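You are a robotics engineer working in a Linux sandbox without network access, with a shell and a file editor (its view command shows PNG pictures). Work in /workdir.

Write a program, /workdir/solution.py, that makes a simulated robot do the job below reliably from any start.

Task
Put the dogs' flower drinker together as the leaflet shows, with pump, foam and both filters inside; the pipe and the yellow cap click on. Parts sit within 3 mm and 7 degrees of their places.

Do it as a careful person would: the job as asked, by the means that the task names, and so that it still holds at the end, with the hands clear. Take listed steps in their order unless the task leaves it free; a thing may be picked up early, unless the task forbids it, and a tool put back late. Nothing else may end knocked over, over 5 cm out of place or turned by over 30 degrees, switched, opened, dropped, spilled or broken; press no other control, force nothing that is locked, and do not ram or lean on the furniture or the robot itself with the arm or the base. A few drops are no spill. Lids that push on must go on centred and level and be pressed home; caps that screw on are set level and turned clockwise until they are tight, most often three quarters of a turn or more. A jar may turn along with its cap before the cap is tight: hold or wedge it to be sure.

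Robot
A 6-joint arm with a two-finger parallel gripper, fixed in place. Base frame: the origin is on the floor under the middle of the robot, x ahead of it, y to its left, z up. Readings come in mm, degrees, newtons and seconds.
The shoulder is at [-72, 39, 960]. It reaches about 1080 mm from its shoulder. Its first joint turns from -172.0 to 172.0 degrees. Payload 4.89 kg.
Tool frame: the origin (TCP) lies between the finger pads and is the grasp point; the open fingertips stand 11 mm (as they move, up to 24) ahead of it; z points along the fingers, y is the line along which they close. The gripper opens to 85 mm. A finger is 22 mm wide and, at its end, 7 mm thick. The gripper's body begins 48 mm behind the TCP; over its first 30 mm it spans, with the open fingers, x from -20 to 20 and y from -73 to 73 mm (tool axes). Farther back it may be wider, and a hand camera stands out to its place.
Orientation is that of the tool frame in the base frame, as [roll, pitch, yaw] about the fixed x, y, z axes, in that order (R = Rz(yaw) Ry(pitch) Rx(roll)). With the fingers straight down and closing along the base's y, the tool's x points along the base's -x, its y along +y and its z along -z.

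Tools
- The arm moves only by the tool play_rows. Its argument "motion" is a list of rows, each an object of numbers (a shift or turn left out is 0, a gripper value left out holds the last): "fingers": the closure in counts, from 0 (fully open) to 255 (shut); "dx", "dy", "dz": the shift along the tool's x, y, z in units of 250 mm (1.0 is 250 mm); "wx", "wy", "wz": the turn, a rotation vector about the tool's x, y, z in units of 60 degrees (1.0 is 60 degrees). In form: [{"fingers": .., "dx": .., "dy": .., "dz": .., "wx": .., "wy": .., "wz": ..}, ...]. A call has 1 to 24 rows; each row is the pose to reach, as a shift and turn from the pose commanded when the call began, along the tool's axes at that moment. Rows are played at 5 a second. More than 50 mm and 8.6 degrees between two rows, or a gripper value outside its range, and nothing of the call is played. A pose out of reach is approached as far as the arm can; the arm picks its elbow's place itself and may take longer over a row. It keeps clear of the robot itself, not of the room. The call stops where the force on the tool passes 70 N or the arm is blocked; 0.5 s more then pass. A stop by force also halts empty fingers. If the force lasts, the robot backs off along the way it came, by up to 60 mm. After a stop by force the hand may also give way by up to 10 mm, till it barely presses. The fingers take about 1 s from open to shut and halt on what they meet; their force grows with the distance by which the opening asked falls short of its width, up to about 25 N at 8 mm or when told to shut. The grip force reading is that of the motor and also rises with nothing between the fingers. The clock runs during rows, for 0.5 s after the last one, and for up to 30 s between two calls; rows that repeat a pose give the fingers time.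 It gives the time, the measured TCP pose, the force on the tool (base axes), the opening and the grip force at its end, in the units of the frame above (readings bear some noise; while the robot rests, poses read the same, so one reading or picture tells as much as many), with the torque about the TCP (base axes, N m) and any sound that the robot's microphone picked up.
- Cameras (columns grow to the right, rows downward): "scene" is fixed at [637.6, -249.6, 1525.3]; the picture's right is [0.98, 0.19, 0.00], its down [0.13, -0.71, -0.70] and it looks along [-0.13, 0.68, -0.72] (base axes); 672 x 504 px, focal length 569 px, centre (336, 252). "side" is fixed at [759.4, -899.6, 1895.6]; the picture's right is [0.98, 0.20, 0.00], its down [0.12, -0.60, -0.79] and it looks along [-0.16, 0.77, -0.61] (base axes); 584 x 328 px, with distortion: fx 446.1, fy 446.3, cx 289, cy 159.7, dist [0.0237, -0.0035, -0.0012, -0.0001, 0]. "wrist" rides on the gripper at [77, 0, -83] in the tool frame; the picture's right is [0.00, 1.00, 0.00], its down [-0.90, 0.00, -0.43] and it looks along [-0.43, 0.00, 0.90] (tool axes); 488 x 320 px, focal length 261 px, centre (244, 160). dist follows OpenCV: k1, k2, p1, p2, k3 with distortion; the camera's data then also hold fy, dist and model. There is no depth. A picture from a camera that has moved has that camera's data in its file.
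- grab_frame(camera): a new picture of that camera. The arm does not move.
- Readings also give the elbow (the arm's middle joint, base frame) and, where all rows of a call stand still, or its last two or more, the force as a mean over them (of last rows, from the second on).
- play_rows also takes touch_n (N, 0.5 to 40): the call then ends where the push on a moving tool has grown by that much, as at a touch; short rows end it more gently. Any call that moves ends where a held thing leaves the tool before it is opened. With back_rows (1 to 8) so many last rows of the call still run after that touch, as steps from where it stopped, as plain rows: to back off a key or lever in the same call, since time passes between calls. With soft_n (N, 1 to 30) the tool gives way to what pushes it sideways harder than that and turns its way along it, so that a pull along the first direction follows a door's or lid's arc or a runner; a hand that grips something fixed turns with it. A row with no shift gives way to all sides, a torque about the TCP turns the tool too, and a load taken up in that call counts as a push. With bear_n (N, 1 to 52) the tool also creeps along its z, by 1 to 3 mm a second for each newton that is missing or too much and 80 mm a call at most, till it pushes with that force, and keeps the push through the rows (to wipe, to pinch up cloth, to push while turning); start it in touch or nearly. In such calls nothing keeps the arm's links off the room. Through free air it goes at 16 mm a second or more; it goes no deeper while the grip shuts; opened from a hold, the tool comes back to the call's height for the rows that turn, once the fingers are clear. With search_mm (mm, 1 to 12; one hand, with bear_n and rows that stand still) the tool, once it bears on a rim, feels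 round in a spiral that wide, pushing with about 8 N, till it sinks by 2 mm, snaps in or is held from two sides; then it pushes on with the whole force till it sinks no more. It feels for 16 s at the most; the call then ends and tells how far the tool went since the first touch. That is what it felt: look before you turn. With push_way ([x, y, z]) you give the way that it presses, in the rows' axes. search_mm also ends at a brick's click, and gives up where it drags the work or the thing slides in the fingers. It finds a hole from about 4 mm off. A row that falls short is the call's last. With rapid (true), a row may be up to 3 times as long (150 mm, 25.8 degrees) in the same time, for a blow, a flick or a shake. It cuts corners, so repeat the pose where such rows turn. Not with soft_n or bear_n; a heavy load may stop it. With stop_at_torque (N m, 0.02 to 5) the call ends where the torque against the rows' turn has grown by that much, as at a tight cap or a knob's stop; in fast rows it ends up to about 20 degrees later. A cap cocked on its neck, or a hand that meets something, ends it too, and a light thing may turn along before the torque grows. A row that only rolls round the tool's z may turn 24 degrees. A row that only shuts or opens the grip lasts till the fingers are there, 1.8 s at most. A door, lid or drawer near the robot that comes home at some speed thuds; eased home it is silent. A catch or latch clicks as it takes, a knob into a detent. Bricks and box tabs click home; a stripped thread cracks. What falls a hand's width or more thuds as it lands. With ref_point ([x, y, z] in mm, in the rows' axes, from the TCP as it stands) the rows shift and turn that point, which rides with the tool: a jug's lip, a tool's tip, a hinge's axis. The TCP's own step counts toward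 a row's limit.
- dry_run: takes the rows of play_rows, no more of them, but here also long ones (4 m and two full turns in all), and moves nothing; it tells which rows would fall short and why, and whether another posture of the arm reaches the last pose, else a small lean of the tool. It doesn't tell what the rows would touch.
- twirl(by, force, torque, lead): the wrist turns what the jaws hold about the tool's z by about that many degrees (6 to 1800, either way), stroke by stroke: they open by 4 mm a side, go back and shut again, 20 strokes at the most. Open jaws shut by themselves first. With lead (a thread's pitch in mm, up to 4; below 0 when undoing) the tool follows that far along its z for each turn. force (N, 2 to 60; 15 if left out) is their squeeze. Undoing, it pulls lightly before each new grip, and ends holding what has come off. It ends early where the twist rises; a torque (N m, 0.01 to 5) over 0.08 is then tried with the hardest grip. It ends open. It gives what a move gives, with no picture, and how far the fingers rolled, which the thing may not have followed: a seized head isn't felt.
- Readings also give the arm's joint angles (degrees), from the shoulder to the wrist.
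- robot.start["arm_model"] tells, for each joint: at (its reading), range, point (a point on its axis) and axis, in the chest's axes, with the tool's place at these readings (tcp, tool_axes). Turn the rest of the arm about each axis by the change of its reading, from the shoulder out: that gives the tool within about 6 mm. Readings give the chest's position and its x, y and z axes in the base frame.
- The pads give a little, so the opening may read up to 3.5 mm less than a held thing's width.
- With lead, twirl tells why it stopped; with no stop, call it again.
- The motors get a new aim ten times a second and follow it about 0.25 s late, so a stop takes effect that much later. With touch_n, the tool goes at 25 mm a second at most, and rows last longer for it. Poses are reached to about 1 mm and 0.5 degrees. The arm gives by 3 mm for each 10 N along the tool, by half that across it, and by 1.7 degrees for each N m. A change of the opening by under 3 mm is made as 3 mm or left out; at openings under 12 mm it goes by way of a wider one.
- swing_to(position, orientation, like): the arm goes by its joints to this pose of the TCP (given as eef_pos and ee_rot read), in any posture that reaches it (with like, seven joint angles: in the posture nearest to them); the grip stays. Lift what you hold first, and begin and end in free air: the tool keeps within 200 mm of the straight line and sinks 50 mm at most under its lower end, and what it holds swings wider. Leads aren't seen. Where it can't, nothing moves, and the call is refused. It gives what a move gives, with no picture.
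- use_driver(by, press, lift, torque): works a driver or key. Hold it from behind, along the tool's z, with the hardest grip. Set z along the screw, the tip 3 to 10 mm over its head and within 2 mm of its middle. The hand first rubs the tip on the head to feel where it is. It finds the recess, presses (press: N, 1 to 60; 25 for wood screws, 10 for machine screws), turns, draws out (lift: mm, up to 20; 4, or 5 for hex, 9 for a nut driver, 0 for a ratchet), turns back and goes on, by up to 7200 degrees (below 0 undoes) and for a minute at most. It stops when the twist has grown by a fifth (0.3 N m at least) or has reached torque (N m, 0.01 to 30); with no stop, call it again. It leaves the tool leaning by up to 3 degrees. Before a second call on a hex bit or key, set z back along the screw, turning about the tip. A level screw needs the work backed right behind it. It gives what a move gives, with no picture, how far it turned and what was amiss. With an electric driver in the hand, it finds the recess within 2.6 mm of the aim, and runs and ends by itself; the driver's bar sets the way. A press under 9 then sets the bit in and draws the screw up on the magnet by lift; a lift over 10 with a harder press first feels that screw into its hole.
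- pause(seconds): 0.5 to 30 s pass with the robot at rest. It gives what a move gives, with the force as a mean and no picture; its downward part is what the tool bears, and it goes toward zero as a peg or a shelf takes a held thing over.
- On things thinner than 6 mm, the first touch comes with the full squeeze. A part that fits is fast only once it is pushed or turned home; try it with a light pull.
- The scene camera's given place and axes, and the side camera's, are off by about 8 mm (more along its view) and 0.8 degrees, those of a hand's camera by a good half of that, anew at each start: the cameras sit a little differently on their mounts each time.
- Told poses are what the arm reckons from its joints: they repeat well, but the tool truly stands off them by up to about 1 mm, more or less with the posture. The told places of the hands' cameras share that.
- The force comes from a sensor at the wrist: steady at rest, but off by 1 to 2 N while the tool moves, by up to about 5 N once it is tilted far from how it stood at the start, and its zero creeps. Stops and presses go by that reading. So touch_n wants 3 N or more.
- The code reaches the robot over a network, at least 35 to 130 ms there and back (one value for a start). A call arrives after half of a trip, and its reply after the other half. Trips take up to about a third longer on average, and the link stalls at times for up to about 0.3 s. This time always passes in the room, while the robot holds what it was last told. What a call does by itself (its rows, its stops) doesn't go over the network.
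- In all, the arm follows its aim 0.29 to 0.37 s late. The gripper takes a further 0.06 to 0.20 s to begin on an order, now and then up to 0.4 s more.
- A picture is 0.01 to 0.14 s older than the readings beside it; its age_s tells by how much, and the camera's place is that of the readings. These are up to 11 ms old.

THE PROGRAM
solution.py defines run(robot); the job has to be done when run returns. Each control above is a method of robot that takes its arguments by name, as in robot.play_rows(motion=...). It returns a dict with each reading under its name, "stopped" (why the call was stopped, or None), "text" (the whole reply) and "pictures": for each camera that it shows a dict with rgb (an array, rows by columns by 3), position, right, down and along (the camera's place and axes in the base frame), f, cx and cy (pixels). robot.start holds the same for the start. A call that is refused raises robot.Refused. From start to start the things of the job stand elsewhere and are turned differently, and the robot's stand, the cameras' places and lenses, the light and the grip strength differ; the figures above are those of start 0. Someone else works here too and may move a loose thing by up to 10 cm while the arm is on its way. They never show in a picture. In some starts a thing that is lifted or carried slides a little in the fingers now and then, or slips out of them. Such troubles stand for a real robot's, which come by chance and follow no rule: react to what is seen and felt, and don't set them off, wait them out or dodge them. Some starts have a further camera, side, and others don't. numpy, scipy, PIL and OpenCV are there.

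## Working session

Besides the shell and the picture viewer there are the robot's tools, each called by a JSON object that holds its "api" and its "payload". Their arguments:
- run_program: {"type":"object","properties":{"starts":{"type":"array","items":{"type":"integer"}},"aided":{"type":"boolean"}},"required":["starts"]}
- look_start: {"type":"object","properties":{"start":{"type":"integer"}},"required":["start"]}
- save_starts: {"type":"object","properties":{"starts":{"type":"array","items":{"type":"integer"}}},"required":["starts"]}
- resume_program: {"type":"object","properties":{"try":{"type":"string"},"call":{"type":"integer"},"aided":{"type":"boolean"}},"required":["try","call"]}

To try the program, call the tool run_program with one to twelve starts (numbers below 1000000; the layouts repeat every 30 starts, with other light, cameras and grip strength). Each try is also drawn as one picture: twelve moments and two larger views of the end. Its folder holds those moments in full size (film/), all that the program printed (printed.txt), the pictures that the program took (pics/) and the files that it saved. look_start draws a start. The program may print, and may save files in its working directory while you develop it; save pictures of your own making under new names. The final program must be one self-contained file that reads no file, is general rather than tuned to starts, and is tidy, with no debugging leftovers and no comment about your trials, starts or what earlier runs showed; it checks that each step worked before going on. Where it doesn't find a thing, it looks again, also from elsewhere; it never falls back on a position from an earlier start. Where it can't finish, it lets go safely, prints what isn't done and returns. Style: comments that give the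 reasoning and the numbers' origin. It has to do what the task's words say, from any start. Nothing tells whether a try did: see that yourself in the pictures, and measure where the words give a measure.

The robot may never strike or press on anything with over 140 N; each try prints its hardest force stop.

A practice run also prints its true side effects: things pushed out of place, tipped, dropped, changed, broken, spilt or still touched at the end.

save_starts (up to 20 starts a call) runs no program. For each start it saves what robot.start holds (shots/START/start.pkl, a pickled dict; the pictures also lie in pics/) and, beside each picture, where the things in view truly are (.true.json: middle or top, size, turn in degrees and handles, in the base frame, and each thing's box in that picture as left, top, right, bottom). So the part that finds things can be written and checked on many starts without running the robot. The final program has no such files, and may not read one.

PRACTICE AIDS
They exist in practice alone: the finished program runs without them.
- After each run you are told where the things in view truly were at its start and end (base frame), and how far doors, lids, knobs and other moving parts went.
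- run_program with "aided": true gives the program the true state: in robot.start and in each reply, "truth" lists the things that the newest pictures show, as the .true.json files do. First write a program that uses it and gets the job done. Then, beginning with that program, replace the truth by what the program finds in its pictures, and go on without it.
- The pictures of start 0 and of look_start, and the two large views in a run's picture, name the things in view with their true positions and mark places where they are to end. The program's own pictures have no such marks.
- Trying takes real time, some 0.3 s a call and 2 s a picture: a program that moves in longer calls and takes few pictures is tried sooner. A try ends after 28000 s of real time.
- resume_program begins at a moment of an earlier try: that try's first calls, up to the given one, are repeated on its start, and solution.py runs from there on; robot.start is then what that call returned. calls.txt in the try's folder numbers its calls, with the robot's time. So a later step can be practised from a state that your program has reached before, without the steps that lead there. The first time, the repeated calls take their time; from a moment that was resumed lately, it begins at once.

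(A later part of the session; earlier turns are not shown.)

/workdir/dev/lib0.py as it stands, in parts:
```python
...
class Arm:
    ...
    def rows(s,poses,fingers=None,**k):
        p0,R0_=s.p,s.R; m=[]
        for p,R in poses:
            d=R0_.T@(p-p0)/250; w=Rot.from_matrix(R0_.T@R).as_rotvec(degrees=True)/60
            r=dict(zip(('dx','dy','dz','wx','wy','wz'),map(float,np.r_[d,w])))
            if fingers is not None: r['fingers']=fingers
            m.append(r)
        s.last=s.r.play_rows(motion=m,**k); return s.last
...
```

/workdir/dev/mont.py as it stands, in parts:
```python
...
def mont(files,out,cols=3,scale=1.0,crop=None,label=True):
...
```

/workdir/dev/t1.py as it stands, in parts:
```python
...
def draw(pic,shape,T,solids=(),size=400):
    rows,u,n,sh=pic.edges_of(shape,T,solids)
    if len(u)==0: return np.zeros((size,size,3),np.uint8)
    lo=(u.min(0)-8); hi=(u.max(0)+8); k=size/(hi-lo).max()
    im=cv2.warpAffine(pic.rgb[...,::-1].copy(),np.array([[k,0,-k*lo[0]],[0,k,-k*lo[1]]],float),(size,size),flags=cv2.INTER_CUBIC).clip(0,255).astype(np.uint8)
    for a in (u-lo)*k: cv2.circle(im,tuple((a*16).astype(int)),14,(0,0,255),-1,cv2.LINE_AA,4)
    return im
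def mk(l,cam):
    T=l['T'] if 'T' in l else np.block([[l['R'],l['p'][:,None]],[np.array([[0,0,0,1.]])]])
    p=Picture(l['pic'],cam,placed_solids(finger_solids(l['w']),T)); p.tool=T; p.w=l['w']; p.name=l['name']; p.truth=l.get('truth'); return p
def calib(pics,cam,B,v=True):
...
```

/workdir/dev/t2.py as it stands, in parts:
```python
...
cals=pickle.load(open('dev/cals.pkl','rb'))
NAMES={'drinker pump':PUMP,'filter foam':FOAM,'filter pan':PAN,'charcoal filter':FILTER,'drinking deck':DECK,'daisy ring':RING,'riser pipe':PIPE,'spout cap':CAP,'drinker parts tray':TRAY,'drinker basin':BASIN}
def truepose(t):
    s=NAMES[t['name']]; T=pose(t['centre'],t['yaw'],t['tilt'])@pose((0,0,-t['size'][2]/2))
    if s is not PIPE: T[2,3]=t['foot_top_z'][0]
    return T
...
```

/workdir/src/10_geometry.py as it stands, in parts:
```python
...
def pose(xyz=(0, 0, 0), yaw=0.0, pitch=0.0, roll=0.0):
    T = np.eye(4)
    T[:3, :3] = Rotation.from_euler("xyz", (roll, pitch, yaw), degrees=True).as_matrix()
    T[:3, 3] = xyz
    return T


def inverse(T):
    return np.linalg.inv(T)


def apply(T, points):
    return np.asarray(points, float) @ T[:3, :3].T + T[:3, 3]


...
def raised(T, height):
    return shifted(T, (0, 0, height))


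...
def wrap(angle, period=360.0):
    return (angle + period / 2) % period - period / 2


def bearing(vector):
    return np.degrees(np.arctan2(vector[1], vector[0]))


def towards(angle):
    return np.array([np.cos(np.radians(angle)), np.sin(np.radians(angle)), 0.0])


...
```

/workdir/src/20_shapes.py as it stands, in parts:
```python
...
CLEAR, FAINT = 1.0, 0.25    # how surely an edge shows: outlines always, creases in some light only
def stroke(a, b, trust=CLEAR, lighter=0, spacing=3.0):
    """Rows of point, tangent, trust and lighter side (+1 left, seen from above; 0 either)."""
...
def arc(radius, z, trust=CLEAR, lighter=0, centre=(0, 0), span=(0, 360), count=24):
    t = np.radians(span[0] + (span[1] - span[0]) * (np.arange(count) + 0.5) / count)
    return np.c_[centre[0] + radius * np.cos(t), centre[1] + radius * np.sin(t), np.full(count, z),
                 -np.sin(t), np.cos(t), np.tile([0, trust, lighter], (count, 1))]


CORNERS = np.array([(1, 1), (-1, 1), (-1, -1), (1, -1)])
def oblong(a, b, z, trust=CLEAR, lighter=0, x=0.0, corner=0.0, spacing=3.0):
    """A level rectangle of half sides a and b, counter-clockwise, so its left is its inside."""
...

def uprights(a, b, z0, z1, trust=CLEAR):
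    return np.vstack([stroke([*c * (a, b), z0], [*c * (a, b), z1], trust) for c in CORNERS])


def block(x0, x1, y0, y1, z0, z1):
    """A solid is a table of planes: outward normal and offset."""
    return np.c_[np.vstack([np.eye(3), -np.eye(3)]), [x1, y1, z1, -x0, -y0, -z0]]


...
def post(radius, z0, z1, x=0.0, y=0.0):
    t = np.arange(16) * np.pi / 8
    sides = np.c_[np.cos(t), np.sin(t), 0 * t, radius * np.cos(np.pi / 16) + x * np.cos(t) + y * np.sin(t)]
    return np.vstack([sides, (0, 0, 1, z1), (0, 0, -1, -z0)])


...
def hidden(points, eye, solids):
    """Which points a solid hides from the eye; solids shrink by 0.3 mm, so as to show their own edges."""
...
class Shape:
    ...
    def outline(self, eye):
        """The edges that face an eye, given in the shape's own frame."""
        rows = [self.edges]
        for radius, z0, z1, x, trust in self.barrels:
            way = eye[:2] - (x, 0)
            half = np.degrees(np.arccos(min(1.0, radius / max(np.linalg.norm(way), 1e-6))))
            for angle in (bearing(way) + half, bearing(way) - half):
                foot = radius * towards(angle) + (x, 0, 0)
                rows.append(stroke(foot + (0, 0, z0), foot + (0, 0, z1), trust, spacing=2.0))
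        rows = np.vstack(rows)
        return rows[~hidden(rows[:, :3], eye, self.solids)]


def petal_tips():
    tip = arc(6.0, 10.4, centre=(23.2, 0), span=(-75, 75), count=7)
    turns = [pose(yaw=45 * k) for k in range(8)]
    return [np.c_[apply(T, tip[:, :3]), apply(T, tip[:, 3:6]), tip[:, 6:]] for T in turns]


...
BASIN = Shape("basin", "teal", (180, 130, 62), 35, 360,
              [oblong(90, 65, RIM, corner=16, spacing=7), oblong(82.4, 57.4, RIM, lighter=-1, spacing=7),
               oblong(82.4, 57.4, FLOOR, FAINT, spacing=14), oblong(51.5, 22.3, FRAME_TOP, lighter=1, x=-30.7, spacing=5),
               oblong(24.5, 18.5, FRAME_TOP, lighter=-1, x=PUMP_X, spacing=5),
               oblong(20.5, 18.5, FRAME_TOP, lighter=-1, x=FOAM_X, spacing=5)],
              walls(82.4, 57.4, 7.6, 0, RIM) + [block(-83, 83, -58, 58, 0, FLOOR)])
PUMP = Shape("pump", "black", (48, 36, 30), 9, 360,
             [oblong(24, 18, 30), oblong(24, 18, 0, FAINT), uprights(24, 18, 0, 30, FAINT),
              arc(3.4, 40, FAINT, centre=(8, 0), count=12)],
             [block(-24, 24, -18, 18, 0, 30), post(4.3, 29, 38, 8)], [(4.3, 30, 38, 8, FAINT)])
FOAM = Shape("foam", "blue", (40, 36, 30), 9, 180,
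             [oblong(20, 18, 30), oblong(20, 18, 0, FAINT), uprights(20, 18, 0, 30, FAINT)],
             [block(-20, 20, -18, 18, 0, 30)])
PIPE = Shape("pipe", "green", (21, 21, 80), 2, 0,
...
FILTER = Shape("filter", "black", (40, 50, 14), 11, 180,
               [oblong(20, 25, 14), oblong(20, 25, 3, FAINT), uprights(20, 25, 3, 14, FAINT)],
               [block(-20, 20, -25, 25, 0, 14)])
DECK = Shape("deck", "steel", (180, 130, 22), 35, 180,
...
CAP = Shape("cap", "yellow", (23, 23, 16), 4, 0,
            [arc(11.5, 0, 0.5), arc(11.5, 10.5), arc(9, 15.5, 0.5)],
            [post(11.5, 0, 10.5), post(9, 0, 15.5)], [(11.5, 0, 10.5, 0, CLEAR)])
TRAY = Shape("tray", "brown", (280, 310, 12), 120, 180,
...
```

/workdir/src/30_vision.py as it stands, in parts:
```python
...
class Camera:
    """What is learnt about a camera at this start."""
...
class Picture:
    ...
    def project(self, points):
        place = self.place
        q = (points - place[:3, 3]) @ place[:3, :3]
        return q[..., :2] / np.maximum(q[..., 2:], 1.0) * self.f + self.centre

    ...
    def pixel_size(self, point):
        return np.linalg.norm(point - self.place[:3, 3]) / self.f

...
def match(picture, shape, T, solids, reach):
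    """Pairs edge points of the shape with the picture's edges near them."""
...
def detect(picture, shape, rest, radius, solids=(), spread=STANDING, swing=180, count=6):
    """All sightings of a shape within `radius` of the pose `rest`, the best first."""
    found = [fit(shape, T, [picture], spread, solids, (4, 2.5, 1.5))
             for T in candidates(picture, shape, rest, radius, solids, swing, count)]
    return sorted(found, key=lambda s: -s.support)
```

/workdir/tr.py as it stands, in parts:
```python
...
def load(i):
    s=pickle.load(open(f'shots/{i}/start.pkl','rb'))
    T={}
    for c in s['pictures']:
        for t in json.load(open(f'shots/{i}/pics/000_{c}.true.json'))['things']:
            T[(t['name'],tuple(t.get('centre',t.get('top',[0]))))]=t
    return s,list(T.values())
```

```bash
cd /workdir; cat dev/t1.py dev/t2.py dev/e3.py dev/mont.py tr.py
```

```text
import pickle,sys,time,glob
sys.path.insert(0,'dev')
from mont import mont
exec(''.join(open(f).read() for f in ['src/10_geometry.py','src/20_shapes.py','src/30_vision.py']))
np.set_printoptions(suppress=True,precision=2,linewidth=200)
def draw(pic,shape,T,solids=(),size=400):
    rows,u,n,sh=pic.edges_of(shape,T,solids)
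    if len(u)==0: return np.zeros((size,size,3),np.uint8)
    lo=(u.min(0)-8); hi=(u.max(0)+8); k=size/(hi-lo).max()
    im=cv2.warpAffine(pic.rgb[...,::-1].copy(),np.array([[k,0,-k*lo[0]],[0,k,-k*lo[1]]],float),(size,size),flags=cv2.INTER_CUBIC).clip(0,255).astype(np.uint8)
    for a in (u-lo)*k: cv2.circle(im,tuple((a*16).astype(int)),14,(0,0,255),-1,cv2.LINE_AA,4)
    return im
def mk(l,cam):
    T=l['T'] if 'T' in l else np.block([[l['R'],l['p'][:,None]],[np.array([[0,0,0,1.]])]])
    p=Picture(l['pic'],cam,placed_solids(finger_solids(l['w']),T)); p.tool=T; p.w=l['w']; p.name=l['name']; p.truth=l.get('truth'); return p
def calib(pics,cam,B,v=True):
    ms=[]
    for i,p in enumerate(pics):
        t=time.time(); best=None
        for dz in ((-8,0,8) if i==0 else (0,)):
            f=detect(p,BASIN,raised(B,dz),25,spread=np.array([20,20,10,1,1,10]),swing=180 if i==0 else 5,count=4)
            if f and (best is None or f[0].support>best.support): best=f[0]
        if best is None: print('none',i); continue
        ms.append(match(p,BASIN,best.T,(),1.5))
        if i==0: B=pose(best.T[:3,3],bearing(best.T[:3,0]))
        B=adjust(ms,B,B,np.array([50,50,20,.01,.01,20]),pose(B[:3,3]),5,cam)
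        B=adjust(ms,B,B,np.array([50,50,20,.01,.01,20]),pose(B[:3,3]),.5,cam)
        if v: print('%.2f'%best.support,end=' ')
    s=fit(BASIN,B,pics,np.array([50,50,20,.01,.01,20]),reaches=(1.5,1.5,1.5),camera=cam)
    return s
if __name__=='__main__':
    out={}
    for f in sorted(glob.glob('runs/005_start*/log.pkl')):
        L=pickle.load(open(f,'rb')); cam=Camera(); P=[mk(l,cam) for l in L[1:]]; t=time.time()
        tr=[t for t in L[0]['start']['truth'] if t['name']=='drinker basin'][0]
        s=calib([p for p in P if p.name=='cal'],cam,pose((*tr['centre'][:2],740)))
        print(f[9:-8],'sup %.2f'%s.support,to_twist(cam.correction),s.T[:3,3]-tr['centre']+[0,0,31],'%.2f'%wrap(bearing(s.T[:3,0])-tr['yaw']),'%.1fs'%(time.time()-t))
        out[f]=(cam.correction,s.T)
    pickle.dump(out,open('dev/cals.pkl','wb'))
from t1 import *
cals=pickle.load(open('dev/cals.pkl','rb'))
NAMES={'drinker pump':PUMP,'filter foam':FOAM,'filter pan':PAN,'charcoal filter':FILTER,'drinking deck':DECK,'daisy ring':RING,'riser pipe':PIPE,'spout cap':CAP,'drinker parts tray':TRAY,'drinker basin':BASIN}
def truepose(t):
    s=NAMES[t['name']]; T=pose(t['centre'],t['yaw'],t['tilt'])@pose((0,0,-t['size'][2]/2))
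    if s is not PIPE: T[2,3]=t['foot_top_z'][0]
    return T
def fshape(w):
    tip=tip_ahead(w); E=[]
    for s in (1,-1):
        E+=[stroke((11,s*w/2,tip),(11,s*(w/2+7),tip),spacing=1),stroke((11,s*w/2,tip),(-11,s*w/2,tip),spacing=2),stroke((-11,s*w/2,tip),(-11,s*w/2,tip-20),spacing=2),stroke((11,s*(w/2+7),tip),(11,s*(w/2+7),tip-8),spacing=2)]
    return Shape('f','black',(22,w,20),1,360,E,[])
if __name__=='__main__':
  ims=[];fi=[]
  for f,(C,B) in cals.items():
    L=pickle.load(open(f,'rb')); cam=Camera(); cam.correction=C; P=[mk(l,cam) for l in L[1:]]
    ring=np.array([apply(B,(x*125,y*100,0)) for x in np.linspace(-1,1,7) for y in np.linspace(-1,1,7) if max(abs(x),abs(y))==1])
    tab=np.median(np.vstack([p.colours(ring)[p.inside(p.project(ring))] for p in P[:1]]),0)
    print(f[9:-8],'table',tab,np.log(tab[[0,1]]/tab[2]))
    r=[]
    for p in P[:6]:
        fg=p.fingers; p.fingers=[]
        s=fit(fshape(p.w),p.tool,[p],np.array([5,5,5,.01,.01,.01]),frame=p.tool); r.append(np.r_[to_twist(inverse(p.tool)@s.T)[:3],s.support])
        if p is P[0]: fi.append(draw(p,fshape(p.w),s.T,size=640)[:170])
        p.fingers=fg
    print('   finger',np.median(r,0),np.std(r,0))
    out='  ';col='  '
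    for p in P[8:]:
        t=[t for t in p.truth if t['name']==p.name]; t=min(t,key=lambda t:np.linalg.norm(p.project(np.array(t['centre']))-p.centre)); T=truepose(t); S=NAMES[p.name]
        s=fit(S,raised(T,B[2,3]-740),[p],STANDING if S is not PIPE else np.array([20,20,3,3,3,10]),reaches=(6,4,2,1.5)); s2=fit(S,s.T,[p],LOOSE)
        out+=' %s %.2f dz%.1f'%(S.name,s.support,apply(s2.T,S.middle)[2]-apply(s.T,S.middle)[2])
        c=np.log(np.median(p.colours(apply(s.T,S.middle)+S.core*np.array([towards(a) for a in range(0,360,20)])),0)+6)
        col+=' %s %.2f %.2f %d|'%(S.name,c[0]-c[2],c[1]-(c[0]+c[2])/2,np.exp(c[1]))
        if S in (DECK,FILTER,CAP,RING) and len(ims)<12: ims.append(draw(p,S,s.T,size=450))
    print(out); print(col)
  mont(ims,'v/a.png',4); mont(fi[:6],'v/b.png',2)
import pickle
class Arm:
    def __init__(s,robot):
        s.robot=robot; s.kin=Kinematics(robot.start); s.log=[dict(name='start',start=robot.start)]; s.note(robot.start)
    def note(s,o):
        s.last=o; r,p,y=o['ee_rot']; s.T=pose(o['eef_pos'],y,p,r); s.q=np.array(o['joint angles'])[s.kin.used]; return o
    def play(s,poses,**k):
        rows=[dict(zip(('dx','dy','dz','wx','wy','wz'),map(float,to_twist(inverse(s.T)@T)/[250,250,250,60,60,60]))) for T in poses]
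        return s.note(s.robot.play_rows(motion=rows,**k))
    def move(s,G,step=45,**k):
        q=s.kin.solve(G)
        if q is None: print('unreach'); return None
        a,b=hand_angles(s.T),hand_angles(G)
        a[0]+=360*round((s.q[0]-s.q[5]-a[0])/360); b[0]+=360*round((q[0]-q[5]-b[0])/360)
        p0=s.T[:3,3]; n=int(max(np.linalg.norm(G[:3,3]-p0)/step,np.linalg.norm(a-b)/7.5))+1
        P=[hand(p0+(G[:3,3]-p0)*t,*(a+(b-a)*t)) for t in np.arange(1,n+1)/n]
        for i in range(0,n,24):
            o=s.play(P[i:i+24],**k)
            if o['stopped']: print(o['stopped']); break
        return o
    def snap(s,name,cam='wrist'):
        o=s.robot.grab_frame(camera=cam)
        s.log.append(dict(name=name,cam=cam,pic=o['pictures'][cam],T=s.T,w=s.last['gripper_width'],truth=o.get('truth')))
    def view(s,t,dist,h,lean):
        for l in range(lean,45,5):
            G=hand((0,0,0),h,l); G=shifted(G,np.array(t)-apply(G,np.array([77,0,-83])+dist*np.array([-.43,0,.903])))
            if s.kin.solve(G) is not None: return s.move(G)
        print('no view',t,dist,h,lean)
def run(robot):
    A=Arm(robot)
    T=lambda n:[t for t in (A.log[-1].get('truth') or robot.start['truth'])+robot.start['truth'] if t['name']==n][0]
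    c=lambda n:np.array(T(n)['centre'],float)
    b=c('drinker basin'); az=A.kin.azimuth(b)
    for h,l,d in ((0,-15,330),(90,-22,210),(140,0,250),(0,22,210),(-90,-22,210),(-140,0,250)):
        A.view(b,d,az+h,l); A.snap('cal')
    A.view(b,330,az,0)
    for sg in (1,-1):
        t=b+sg*310*towards(az+90); t[2]=744
        A.view(t,400,az,-15); A.snap('survey')
    for n in ('drinking deck','daisy ring','spout cap','charcoal filter','filter pan','drinker pump','filter foam','riser pipe'):
        if n=='filter pan': A.view(b,330,az,0)
        A.view(c(n),165 if n not in('filter pan','drinking deck') else 190,az+np.random.uniform(-60,60),0); A.snap(n)
    A.view(b,230,az,0)
    if robot.start['eef_pos'][0]<300:
      G=A.T.copy()
      for i in range(4):
        G=shifted(G,np.random.uniform(-15,15,3)*[1,1,.3])@pose(yaw=3)
        for k in range(4):
            A.play([G]); print(k,to_twist(inverse(G)@A.T).round(1),end=' ')
        print()
      for i in range(6):
        T0=A.T; A.note(robot.play_rows(motion=[{'dx':(0.3 if i<3 else -.3)/250}])); print(to_twist(inverse(T0)@A.T).round(2))
      for i in range(3):
        T0=A.T; A.note(robot.play_rows(motion=[{'dx':0}])); print(to_twist(inverse(T0)@A.T).round(2))
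    pickle.dump(A.log,open('log.pkl','wb'))
import sys,cv2,numpy as np
def mont(files,out,cols=3,scale=1.0,crop=None,label=True):
    ims=[]
    for f in files:
        im=cv2.imread(f) if isinstance(f,str) else f
        if crop: im=im[crop[1]:crop[3],crop[0]:crop[2]]
        im=cv2.resize(im,None,fx=scale,fy=scale,interpolation=cv2.INTER_CUBIC)
        if label and isinstance(f,str): cv2.putText(im,f.split('/')[-1][:-4],(4,16),0,.5,(0,255,255),1)
        ims.append(im)
    H=max(i.shape[0] for i in ims); W=max(i.shape[1] for i in ims)
    ims=[cv2.copyMakeBorder(i,0,H-i.shape[0],0,W-i.shape[1],0) for i in ims]
    while len(ims)%cols: ims.append(np.zeros_like(ims[0]))
    cv2.imwrite(out,np.vstack([np.hstack(ims[i:i+cols]) for i in range(0,len(ims),cols)]))
import json,pickle,numpy as np
def load(i):
    s=pickle.load(open(f'shots/{i}/start.pkl','rb'))
    T={}
    for c in s['pictures']:
        for t in json.load(open(f'shots/{i}/pics/000_{c}.true.json'))['things']:
            T[(t['name'],tuple(t.get('centre',t.get('top',[0]))))]=t
    return s,list(T.values())
```

```bash
cd /workdir; ls start0/pics shots/0/pics; cat shots/0/pics/000_scene.true.json | head -c 3000; ls v
```

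```text
shots/0/pics:
000_scene.json
000_scene.png
000_scene.true.json
000_side.json
000_side.png
000_side.true.json
000_wrist.json
000_wrist.png
000_wrist.true.json

start0/pics:
000_scene.json
000_scene.png
000_side.json
000_side.png
000_wrist.json
000_wrist.png
{"time_s": 0.0, "things": [{"name": "drinker basin", "centre": [589.0, 459.0, 771.0], "size": [180.0, 130.0, 62.0], "yaw": 49.0, "tilt": 0, "foot_top_z": [740.0, 802.0], "box": [319, 214, 435, 315]}, {"name": "drinker pump", "centre": [214.0, 604.0, 764.0], "size": [48.0, 36.0, 40.0], "yaw": -78.0, "tilt": 0, "foot_top_z": [744.0, 784.0], "box": [197, 179, 219, 204]}, {"name": "filter foam", "centre": [410.0, 597.0, 759.0], "size": [40.0, 36.0, 30.0], "yaw": 98.0, "tilt": 0, "foot_top_z": [744.0, 774.0], "box": [288, 194, 308, 218]}, {"name": "filter pan", "centre": [335.0, 728.0, 760.0], "size": [180.0, 130.0, 33.0], "yaw": 51.0, "tilt": 0, "foot_top_z": [744.0, 777.0], "box": [232, 136, 326, 196]}, {"name": "charcoal filter", "centre": [668.0, 311.0, 751.0], "size": [40.0, 50.0, 14.0], "yaw": -145.0, "tilt": 0, "foot_top_z": [744.0, 758.0], "box": [393, 324, 429, 358]}, {"name": "charcoal filter", "centre": [671.0, 217.0, 751.0], "size": [40.0, 50.0, 14.0], "yaw": -52.0, "tilt": 0, "foot_top_z": [744.0, 758.0], "box": [386, 373, 427, 409]}, {"name": "drinking deck", "centre": [822.0, 307.0, 755.0], "size": [180.0, 130.0, 22.0], "yaw": -52.0, "tilt": 0, "foot_top_z": [744.0, 766.0], "box": [444, 309, 571, 419]}, {"name": "daisy ring", "centre": [745.0, 192.0, 751.0], "size": [58.0, 58.0, 14.0], "yaw": -146.0, "tilt": 0, "foot_top_z": [744.0, 758.0], "box": [436, 396, 475, 431]}, {"name": "riser pipe", "centre": [479.0, 672.0, 755.0], "size": [21.0, 21.0, 80.0], "yaw": -46.0, "tilt": 88, "foot_top_z": [740.0, 771.0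], "box": [320, 179, 354, 201]}, {"name": "spout cap", "centre": [708.0, 138.0, 752.0], "size": [23.0, 23.0, 17.0], "yaw": -75.0, "tilt": 0, "foot_top_z": [744.0, 761.0], "box": [419, 434, 436, 452]}, {"name": "drinker parts tray", "centre": [328.0, 652.0, 748.0], "size": [280.0, 310.0, 16.0], "yaw": -44.0, "tilt": 0, "foot_top_z": [740.0, 756.0], "box": [175, 135, 362, 257]}]}a.png
b.png
c.png
d.png
m0.png
m1.png
m2.png
m3.png
m4.png
```

View /workdir/start0/pics/000_scene.png

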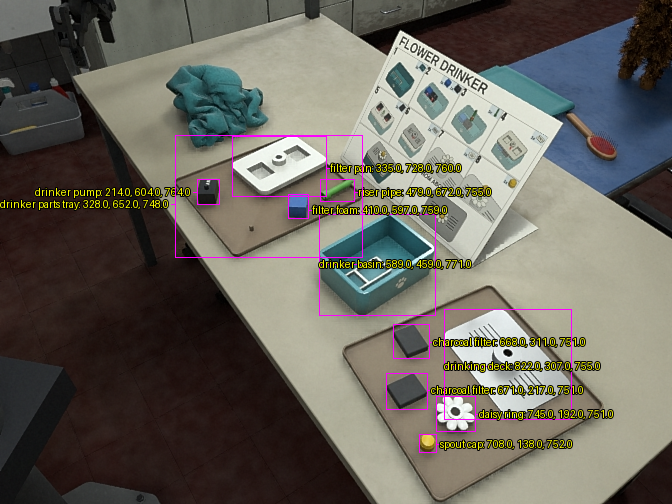

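```bash
cd /workdir; export OMP_NUM_THREADS=1; cat > dev/t3.py <<'E'
import sys; sys.path.insert(0,'dev')
from t2 import *
ims=[]
def crop(pic,shape,T,size=440):
    c=pic.project(apply(T,shape.middle)); r=shape.reach/pic.pixel_size(apply(T,shape.middle))*1.1; k=size/2/r
    im=cv2.warpAffine(pic.rgb[...,::-1].copy(),np.array([[k,0,size/2-k*c[0]],[0,k,size/2-k*c[1]]],float),(size,size),flags=cv2.INTER_CUBIC)
    return im
for f,(C,B) in list(cals.items())[:4]:
    L=pickle.load(open(f,'rb')); cam=Camera(); cam.correction=C; P=[mk(l,cam) for l in L[1:]]
    for p in P[8:]:
        S=NAMES[p.name]
        if S not in (FILTER,RING,CAP): continue
        t=[t for t in p.truth if t['name']==p.name]; t=min(t,key=lambda t:np.linalg.norm(p.project(np.array(t['centre']))-p.centre)); T=truepose(t)
        im=crop(p,S,T)
        if S is FILTER: im=255*(im.clip(0,255)/200)**.7
        ims.append(im.clip(0,255).astype(np.uint8))
mont(ims[0::3]+ims[1::3]+ims[2::3],'v/a.png',4)
E
python3 dev/t3.py
```

```text
(no output)
```

View /workdir/v/a.png

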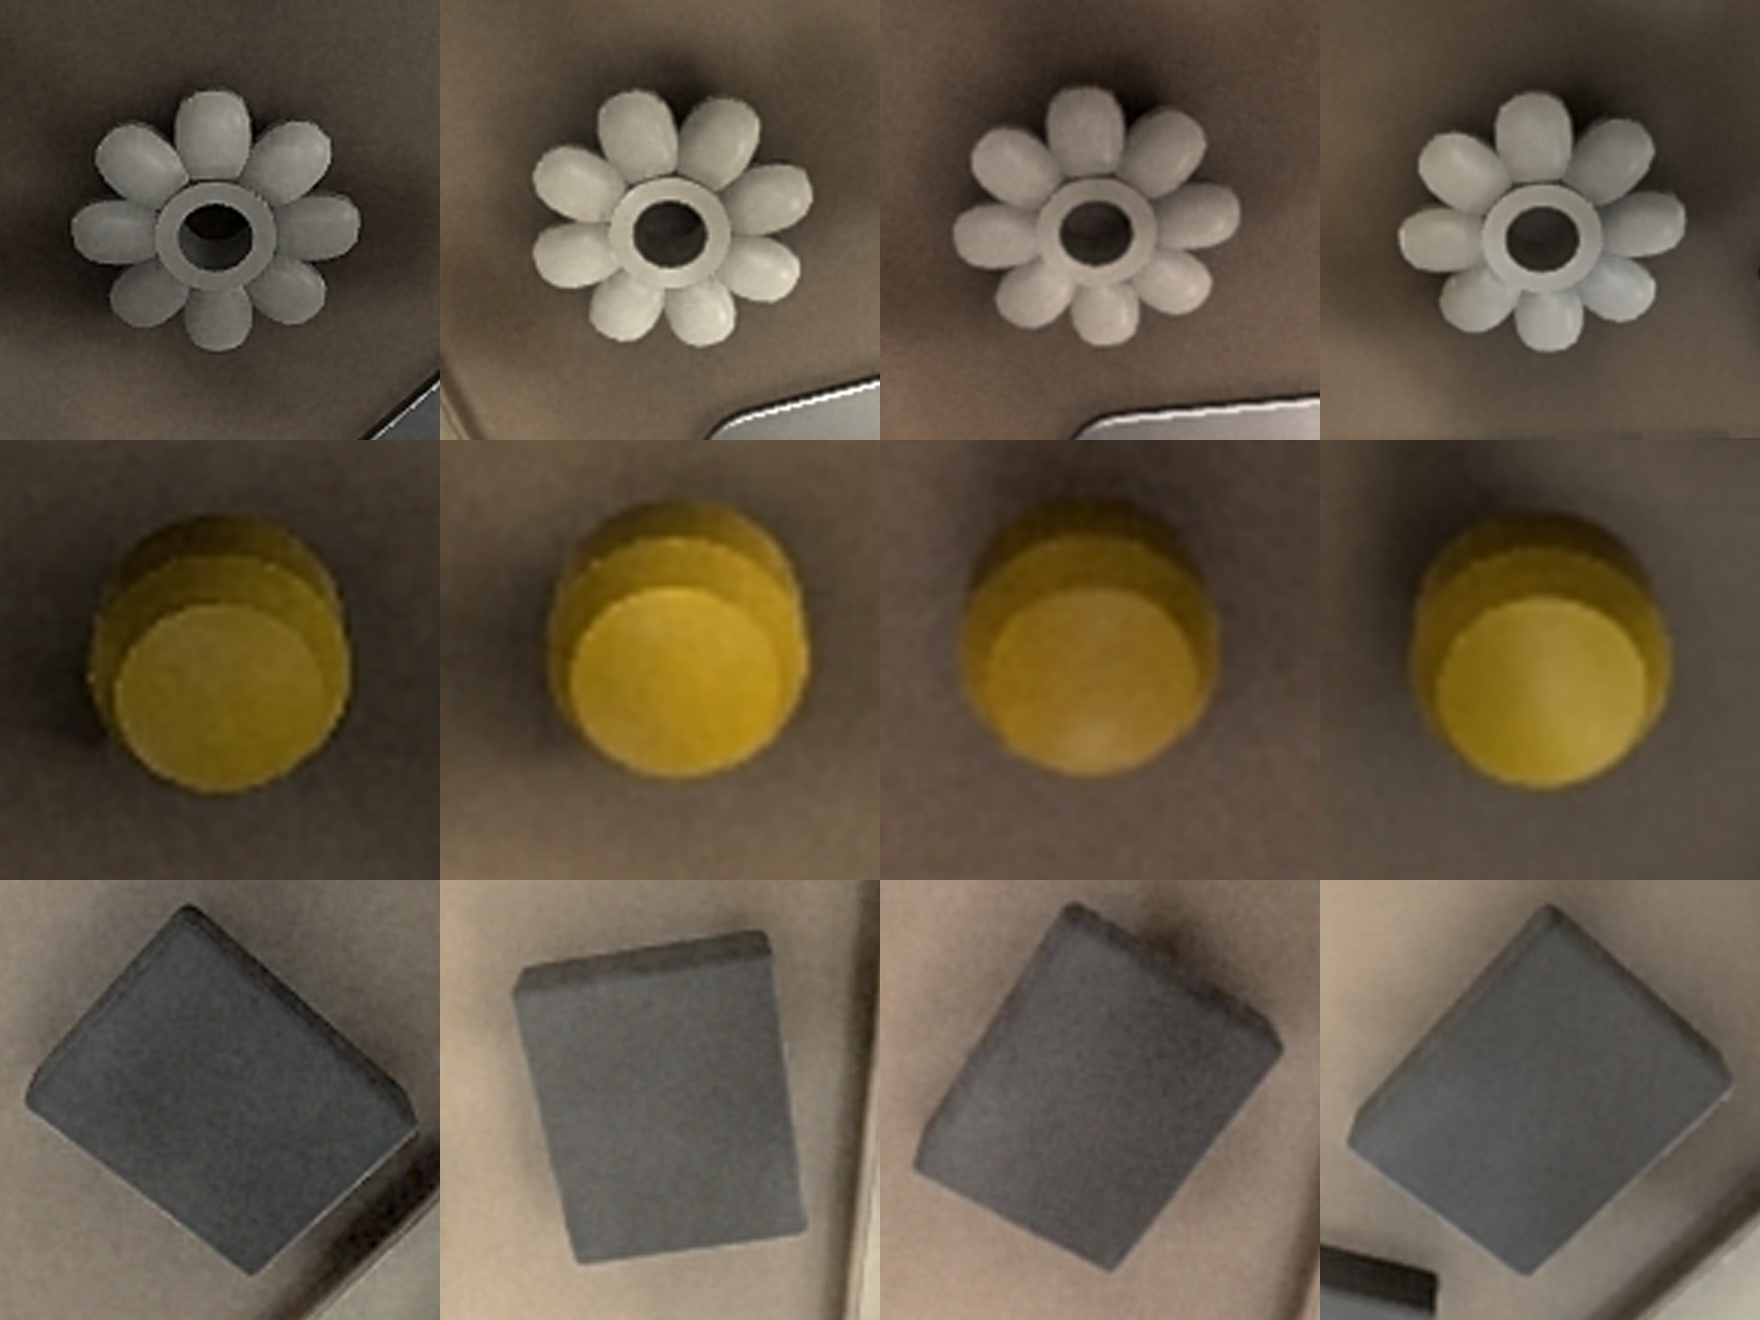

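```bash
cd /workdir; export OMP_NUM_THREADS=1; cat > dev/t4.py <<'E'
import sys; sys.path.insert(0,'dev')
from t2 import *
from scipy.optimize import minimize
groups={FILTER:[],RING:[],CAP:[]}
for f,(C,B) in list(cals.items()):
    L=pickle.load(open(f,'rb')); cam=Camera(); cam.correction=C; P=[mk(l,cam) for l in L[1:]]
    for p in P[8:]:
        S=NAMES[p.name]
        if S not in groups: continue
        t=[t for t in p.truth if t['name']==p.name]; t=min(t,key=lambda t:np.linalg.norm(p.project(np.array(t['centre']))-p.centre)); T=raised(truepose(t),B[2,3]-740)
        groups[S].append(([p],fit(S,T,[p],reaches=(6,4,2,1.5)).T))
L=pickle.load(open('runs/004_start29/log.pkl','rb')); print([ (i,l['name']) for i,l in enumerate(L)])
from tr import load
st,tr_=load(29); cam=Camera(); P=[mk(l,cam) for l in L]
b=[t for t in tr_ if t['name']=='drinker basin'][0]
s=calib(P[:5],cam,pose((*b['centre'][:2],740))); print(s.support,s.T[:3,3]); dz=s.T[2,3]-740
for S,ps,n in ((FILTER,P[9:13],'charcoal filter'),(CAP,P[13:17],'spout cap')):
    t=min([t for t in tr_ if t['name']==n],key=lambda t:np.linalg.norm(ps[0].project(np.array(t['centre']))-ps[0].centre))
    groups[S].append((ps,fit(S,raised(truepose(t),dz),ps,reaches=(6,4,2,1.5)).T))
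def mkf(a,b,z1,z0,a0):
    return Shape("filter", "black", (40, 50, 14), 11, 180,[oblong(a,b,z1,spacing=4), oblong(a+a0,b+a0,z0, FAINT,spacing=4)],[block(-a,a,-b,b,z0,z1)])
def mkc(r,z1,r2,z2,z0):
    return Shape("cap", "yellow", (23, 23, 16), 4, 0,[arc(r, z0, 0.5), arc(r, z1), arc(r2, z2, 1)],[post(r, z0, z1), post(r2, 0, z2)], [(r, z0, z1, 0, CLEAR)])
def mkr(rh,z1,ro,c,a,b,zt):
    t=np.radians(np.linspace(-70,70,7)); tip=np.c_[c+a*np.cos(t),b*np.sin(t),np.full(7,zt)]; d=np.c_[-a*np.sin(t),b*np.cos(t),0*t]; d/=np.linalg.norm(d,axis=1)[:,None]
    E=[np.c_[apply(pose(yaw=45*k),tip),apply(pose(yaw=45*k),d),np.ones(7),np.zeros(7)] for k in range(8)]
    return Shape("daisy", "white", (58, 58, 14), 16, 45,[arc(ro, z1, FAINT), arc(rh, z1)] + E, [post(ro, 0, z1)])
def go(S,mkS,x0):
    def cost(x,v=False):
        sh=mkS(*x); c=0;n=0;su=[]
        for ps,T in groups[S]:
            s=fit(sh,T,ps,np.array([20,20,.05,.01,.01,10]),reaches=(2,1.5)); su.append(s.support)
            for p in ps:
                m=match(p,sh,s.T,(),2); miss=((p.project(apply(s.T,m['points']))-m['targets'])*m['normals']).sum(1)
                w=m['weights']; c+=(m['trust']*(1-(w>0.05)/(1+(miss/.6)**2))).sum(); n+=m['trust'].sum()
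        if v: print(S.name,np.array(x),c/n,np.array(su))
        return c/n
    cost(x0,1)
    r=minimize(cost,x0,method='Nelder-Mead',options=dict(maxfev=160,initial_simplex=np.vstack([x0,x0+.6*np.eye(len(x0))])))
    cost(r.x,1)
go(FILTER,mkf,np.array([19.5,24.5,13,2,0.]))
go(CAP,mkc,np.array([11.5,10.5,9,15.5,0.]))
go(RING,mkr,np.array([7.3,14,12,20,9,7,10.]))
E
PYTHONPATH=. python3 dev/t4.py
```

```text
Traceback (most recent call last):
  File "/workdir/dev/t4.py", line 2, in <module>
    from t2 import *
  File "/workdir/dev/t2.py", line 1, in <module>
    from t1 import *
  File "/workdir/dev/t1.py", line 3, in <module>
    from mont import mont
  File "/workdir/dev/mont.py", line 1, in <module>
    import sys,cv2,numpy as np
ModuleNotFoundError: No module named 'cv2'
```

```bash
cd /workdir; export OMP_NUM_THREADS=1; echo $PYTHONPATH; sed -i "1s/.*/import sys; sys.path[:0]=['dev','.']/" dev/t4.py; time python3 dev/t4.py
```

```text
[(0, 'basin 45 0'), (1, 'basin 45 -25'), (2, 'basin 135 -15'), (3, 'basin -45 -15'), (4, 'basin 45 20'), (5, 'drinking deck 45 -22'), (6, 'drinking deck 45 20'), (7, 'drinking deck 120 0'), (8, 'drinking deck -30 30'), (9, 'charcoal filter 45 -22'), (10, 'charcoal filter 45 20'), (11, 'charcoal filter 120 0'), (12, 'charcoal filter -30 30'), (13, 'spout cap 45 -22'), (14, 'spout cap 45 20'), (15, 'spout cap 120 0'), (16, 'spout cap -30 30'), (17, 'tray'), (18, 'tray'), (19, 'tray'), (20, 'tray'), (21, 'f0'), (22, 'f50'), (23, 'f100'), (24, 'f150'), (25, 'f200'), (26, 'f255'), (27, 'scene'), (28, 'leaf'), (29, 'leaf'), (30, 'leaf'), (31, 'leaf'), (32, 'scene')]
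0.91 0.93 0.92 0.91 0.93 0.9210119737350329 [538.3  261.8  739.55]
filter [19.5 24.5 13.   2.   0. ] 0.3945156600616181 [0.77 0.91 0.74 0.84 0.77 0.8  0.6  0.7  0.57]
filter [19.69 24.71 13.35  1.73  0.11] 0.28923977338672335 [0.86 0.83 0.75 0.82 0.83 0.78 0.76 0.82 0.8 ]
cap [11.5 10.5  9.  15.5  0. ] 0.24324867810600045 [0.95 0.89 0.92 0.94 0.95 0.97 0.9  0.86 0.88]
cap [11.65 10.35  9.12 15.5   0.5 ] 0.1851071407918217 [0.95 0.91 0.92 0.95 0.96 0.95 0.96 0.92 0.89]
daisy [ 7.3 14.  12.  20.   9.   7.  10. ] 0.40364666665325055 [0.61 0.68 0.71 0.67 0.66 0.72 0.74 0.7 ]
daisy [ 7.33 14.06 12.   22.    7.46  7.14 10.67] 0.10496484163837291 [0.98 1.   0.98 1.   1.   0.98 0.98 0.99]
real	0m20.601s
user	0m20.216s
sys	0m0.360s
```

```bash
cd /workdir; export OMP_NUM_THREADS=1; cat > dev/t5.py <<'E'
import sys; sys.path[:0]=['dev','.']
from t2 import *
from tr import load
for i in range(30):
    st,T=load(i); g=lambda n:[t for t in T if t['name']==n]
    b=g('drinker basin')[0]; c=np.array(b['centre']); az=bearing(c-[60,0,0]); l=g('drinker leaflet')
    F=pose((*c[:2],740),-45+90); I=inverse(F)
    s='%2d az%3.0f r%3.0f'%(i,az,np.hypot(c[0]-60,c[1]))
    if l: l=l[0]; s+=' leaf %s %s y%d t%d'%(apply(I,l['centre']).round(),l['size'],l['yaw'],l['tilt'])
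    for t in sorted(g('drinker parts tray'),key=lambda t:t['centre'][0]): s+=' tray %s y%d'%(apply(I,t['centre'])[:2].round(),t['yaw'])
    p=g('riser pipe')
    if p: p=p[0]; s+=' pipe %s y%d t%d'%(apply(I,p['centre']).round(),p['yaw'],p['tilt'])
    print(s)
print(set(t['name'] for i in range(30) for t in load(i)[1]))
E
python3 dev/t5.py
```

```text
 0 az 41 r700 tray [-48. 321.] y-44 pipe [ 73. 228.  15.] y-46 t88
 1 az 35 r715 tray [ -34. -280.] y-46 pipe [-81. 195.  13.] y46 t93
 2 az 36 r702 tray [  6. 287.] y-42 pipe [-91. 173.  13.] y-151 t93
 3 az 40 r647 tray [ -28. -284.] y-53 pipe [-87. 142.  13.] y-129 t93
 4 az 33 r803 pipe [-53. 254.  13.] y134 t93
 5 az 39 r630 tray [ 12. 296.] y-48 pipe [-46. 203.  13.] y177 t93
 6 az 41 r734 pipe [-78. 200.  13.] y126 t93
 7 az 39 r656 tray [ -37. -259.] y-45 pipe [-69. 185.  13.] y-10 t93
 8 az 44 r704 pipe [-30. 165.  13.] y-141 t93
 9 az 40 r660 tray [-55. 280.] y-39 pipe [-126.  151.   13.] y54 t93
10 az 40 r657 tray [  0. 272.] y-37 pipe [-29. 245.  13.] y154 t93
11 az 33 r702 tray [-36. 271.] y-36 pipe [-45. 150.  13.] y63 t93
12 az 36 r788 tray [-77. 279.] y-50 pipe [-199.  182.   13.] y-164 t93
13 az 35 r799 tray [-23. 308.] y-52 pipe [ 46. 183.  13.] y-155 t93
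14 az 34 r637 tray [ 35. 333.] y-48 pipe [-27. 259.  13.] y-17 t93
15 az 43 r768 tray [-56. 298.] y-45 pipe [-148.  254.   13.] y10 t93
16 az 38 r695 pipe [-64. 184.  13.] y49 t93
17 az 31 r719 pipe [ 55. 164.  12.] y119 t93
18 az 31 r783 pipe [-91. 344.  13.] y-31 t93
19 az 39 r607 tray [-59. 281.] y-44 pipe [-92. 156.  13.] y-136 t93
20 az 32 r683 tray [ -37. -310.] y-53 pipe [-171.  204.   13.] y13 t93
21 az 32 r751 pipe [-129.  235.   13.] y-171 t93
22 az 38 r820 tray [-51. 269.] y-45 pipe [ 50. 142.  13.] y40 t93
23 az 27 r696 pipe [-129.  293.   13.] y-55 t93
24 az 37 r840 pipe [-169.  156.   13.] y-121 t93
25 az 41 r778 pipe [-88. 193.  16.] y132 t88
26 az 34 r802 pipe [-132.  177.   13.] y-144 t93
27 az 27 r561 tray [  36. -272.] y-49 pipe [-38. 204.  13.] y51 t93
28 az 29 r785 pipe [  4. 176.   9.] y-135 t93
29 az 29 r544 leaf [359.   6. 133.] [420.0, 193.0, 265.0] y-44 t0 tray [ 32. 271.] y-41 pipe [-21. 185.  13.] y-23 t93
{'drinker parts tray', 'teal t-shirt', 'riser pipe', 'charcoal filter', 'drinker basin', 'filter foam', 'drinking deck', 'daisy ring', 'filter pan', 'drinker leaflet', 'drinker pump', 'spout cap'}
```

```bash
cd /workdir; export OMP_NUM_THREADS=1; python3 - <<'E'
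import re
s=open('src/20_shapes.py').read()
s=s.replace('''    tip = arc(6.0, 10.4, centre=(23.2, 0), span=(-75, 75), count=7)''','''    tip = arc(7.25, 10.7, centre=(22.2, 0), span=(-80, 80), count=7)''')
s=s.replace('''               [oblong(20, 25, 14), oblong(20, 25, 3, FAINT), uprights(20, 25, 3, 14, FAINT)],
               [block(-20, 20, -25, 25, 0, 14)])''','''               box_edges(19.7, 24.7, 1.2, 13.3), [block(-19.7, 19.7, -24.7, 24.7, 1.2, 13.3)])''')
s=s.replace('''             [oblong(24, 18, 30), oblong(24, 18, 0, FAINT), uprights(24, 18, 0, 30, FAINT),
              arc(3.4, 40, FAINT, centre=(8, 0), count=12)],''','''             box_edges(24, 18, 0, 30) + [arc(3.4, 40, FAINT, centre=(8, 0), count=12)],''')
s=s.replace('''             [oblong(20, 18, 30), oblong(20, 18, 0, FAINT), uprights(20, 18, 0, 30, FAINT)],
             [block(-20, 20, -18, 18, 0, 30)])''','''             box_edges(20, 18, 0, 30), [block(-20, 20, -18, 18, 0, 30)])''')
s=s.replace('''def uprights(a, b, z0, z1, trust=CLEAR):
    return np.vstack([stroke([*c * (a, b), z0], [*c * (a, b), z1], trust) for c in CORNERS])
''','''def box_edges(a, b, z0, z1):
    """The twelve edges of a box; those of its underside lie in its shadow."""
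    return [oblong(a, b, z1), oblong(a, b, z0, 0.4)] + [stroke([*c, z0], [*c, z1]) for c in CORNERS * (a, b)]
''')
s=s.replace('''[arc(11.5, 0, 0.5), arc(11.5, 10.5), arc(9, 15.5, 0.5)],
            [post(11.5, 0, 10.5), post(9, 0, 15.5)], [(11.5, 0, 10.5, 0, CLEAR)])''','''[arc(11.6, 0.4, 0.5), arc(11.6, 10.4), arc(9.1, 15.5)],
            [post(11.6, 0, 10.4), post(9.1, 0, 15.5)], [(11.6, 0, 10.4, 0, CLEAR)])''')
s=s.replace('''        return rows[~hidden(rows[:, :3], eye, self.solids)]''','''        rows = rows[~hidden(rows[:, :3], eye, self.solids)]
        if self.colour == "black":      # black on black hardly shows
            rows[hidden(rows[:, :3], 2 * rows[:, :3] - eye, self.solids), 6] = FAINT
        return rows''')
open('src/20_shapes.py','w').write(s)
E
cat > dev/t6.py <<'E'
import sys; sys.path[:0]=['dev','.']
from t2 import *
from tr import load
d=135
LEAF=Shape('leaflet','white',(d,420,265),40,360,[stroke(a,b,spacing=12) for a,b in (((-d/2,-210,0),(-d/2,210,0)),((d/2,-210,265),(d/2,210,265)),((-d/2,-210,0),(d/2,-210,265)),((-d/2,210,0),(d/2,210,265)))],[])
ims=[]
for i in range(30):
    st,T=load(i); g=lambda n:[t for t in T if t['name']==n]
    b=g('drinker basin')[0]; c=np.array(b['centre']); az=bearing(c-[60,0,0])
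    p=Picture(st['pictures']['scene'],Camera()); t=time.time()
    f=detect(p,BASIN,pose((650,400,740)),450,spread=np.array([20,20,10,1,1,10])); t1=time.time()-t
    s='%2d basin %s %s dy%.0f %.1fs'%(i,np.array([x.support for x in f[:3]]),(f[0].T[:3,3]-c+[0,0,31]).round(),wrap(bearing(f[0].T[:3,0])-b['yaw']),t1)
    B=f[0].T; t=time.time()
    f=detect(p,LEAF,pose(B[:3,3]+300*towards(az),az),250,spread=np.array([30,30,10,2,2,10]),swing=40)
    if f:
        s+=' leaf %s %s y%.0f %.1fs'%(np.array([x.support for x in f[:2]]),apply(inverse(pose(B[:3,3],az)),apply(f[0].T,(-d/2,0,0))).round(),bearing(f[0].T[:3,0])-az,time.time()-t)
        if i<12: ims.append(draw(p,LEAF,f[0].T,size=300))
    print(s)
mont(ims,'v/a.png',4)
E
python3 dev/t6.py
```

```text
 0 basin [0.99 0.99 0.99] [-12.   9. -13.] dy0 1.7s leaf [0.93 0.9 ] [152. 141.   5.] y5 0.4s
 1 basin [0.96 0.95 0.95] [ 8. 15. -8.] dy1 1.3s leaf [0.69 0.62] [306.  15.  -6.] y16 0.2s
 2 basin [0.99 0.98 0.98] [-12.  -4.  -4.] dy0 1.6s leaf [0.94 0.88] [242. 112.   7.] y20 0.4s
 3 basin [0.98 0.96 0.96] [  1.   4. -11.] dy1 1.7s leaf [0.97 0.89] [179. 121.   7.] y4 0.3s
 4 basin [1. 1. 1.] [ -2.  -3. -16.] dy0 1.4s leaf [0.88 0.74] [204.  64.   8.] y19 0.3s
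 5 basin [0.99 0.99 0.99] [-4. 18.  6.] dy-1 1.6s leaf [0.93 0.91] [221.   2.   5.] y8 0.3s
 6 basin [0.99 0.99 0.99] [ 5.  7. 10.] dy1 2.4s leaf [0.66 0.64] [ 327. -139.   -2.] y6 0.1s
 7 basin [1. 1. 1.] [ 13.  19. -19.] dy-0 1.2s leaf [0.99 0.98] [174. 101.   4.] y0 0.3s
 8 basin [1. 1. 1.] [ 5. 15. -9.] dy0 1.5s leaf [0.97 0.77] [247.   3.  10.] y-2 0.5s
 9 basin [0.98 0.98 0.98] [ 8. 11. -4.] dy1 1.7s leaf [0.95 0.89] [158.  23.   6.] y5 0.4s
10 basin [0.98 0.98 0.98] [ 10. -14. -25.] dy0 1.6s leaf [1.   0.78] [237.  19.  -3.] y-1 0.4s
11 basin [0.99 0.99 0.99] [-15.   4. -10.] dy0 1.3s leaf [1.   0.95] [188. 137.   2.] y16 0.3s
12 basin [0.94 0.94 0.94] [ 8. -9.  5.] dy-0 2.2s leaf [0.93 0.87] [164.  16.   2.] y11 0.4s
13 basin [0.99 0.99 0.99] [ 8. -3. -7.] dy-0 3.0s leaf [0.97 0.95] [204.  74.   5.] y5 0.3s
14 basin [1.   0.99 0.99] [17.  7.  8.] dy-1 1.9s leaf [0.9 0.8] [271.  71.  -6.] y-1 0.4s
15 basin [0.97 0.97 0.96] [  3.   5. -26.] dy-0 1.4s leaf [0.93 0.9 ] [181.  40.   1.] y3 0.4s
16 basin [0.92 0.92 0.92] [ 5. -2. -7.] dy1 1.4s leaf [0.89 0.77] [245.   0.   9.] y7 0.4s
17 basin [1. 1. 1.] [ 8. 11. -8.] dy0 1.6s leaf [0.87 0.82] [224.  32.  14.] y17 0.3s
18 basin [0.97 0.97 0.97] [ 6. 23.  3.] dy1 1.7s leaf [0.97 0.88] [135. 135.   5.] y15 0.3s
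19 basin [0.98 0.98 0.98] [  5. -13. -12.] dy-0 1.9s leaf [0.93 0.78] [199. -38.   6.] y11 0.4s
20 basin [0.98 0.98 0.98] [ 8.  1. -0.] dy1 1.3s leaf [0.56 0.55] [330. -17.   7.] y10 0.1s
21 basin [0.99 0.99 0.99] [25. -0. -1.] dy-0 1.8s leaf [0.82 0.76] [154.  68.  -7.] y11 0.4s
22 basin [1. 1. 1.] [ -1.  -1. -15.] dy-1 3.0s leaf [0.95 0.81] [144.  96.  10.] y3 0.3s
23 basin [0.97 0.97 0.97] [-17.  15.  -7.] dy1 2.1s leaf [1.   0.81] [216.  73.   5.] y15 0.4s
24 basin [1. 1. 1.] [ 6. 17.  2.] dy1 3.7s leaf [1.   0.88] [165. -11.   4.] y10 0.4s
25 basin [0.97 0.97 0.97] [  3.  -7. -27.] dy0 1.6s leaf [0.79 0.78] [214.  65.   8.] y-2 0.3s
26 basin [0.98 0.98 0.98] [14. 13. -4.] dy-0 1.8s leaf [0.93 0.87] [148. 118.   6.] y3 0.3s
27 basin [1. 1. 1.] [ 5. -7. -4.] dy0 1.3s leaf [1.   0.88] [247.  87.   1.] y9 0.3s
28 basin [0.99 0.99 0.99] [  1.  -0. -14.] dy0 1.6s leaf [0.8  0.78] [185.  64. -14.] y15 0.4s
29 basin [0.98 0.98 0.98] [-9.  5. -7.] dy-0 1.5s leaf [0.85 0.85] [262.  78.   6.] y18 0.3s
```

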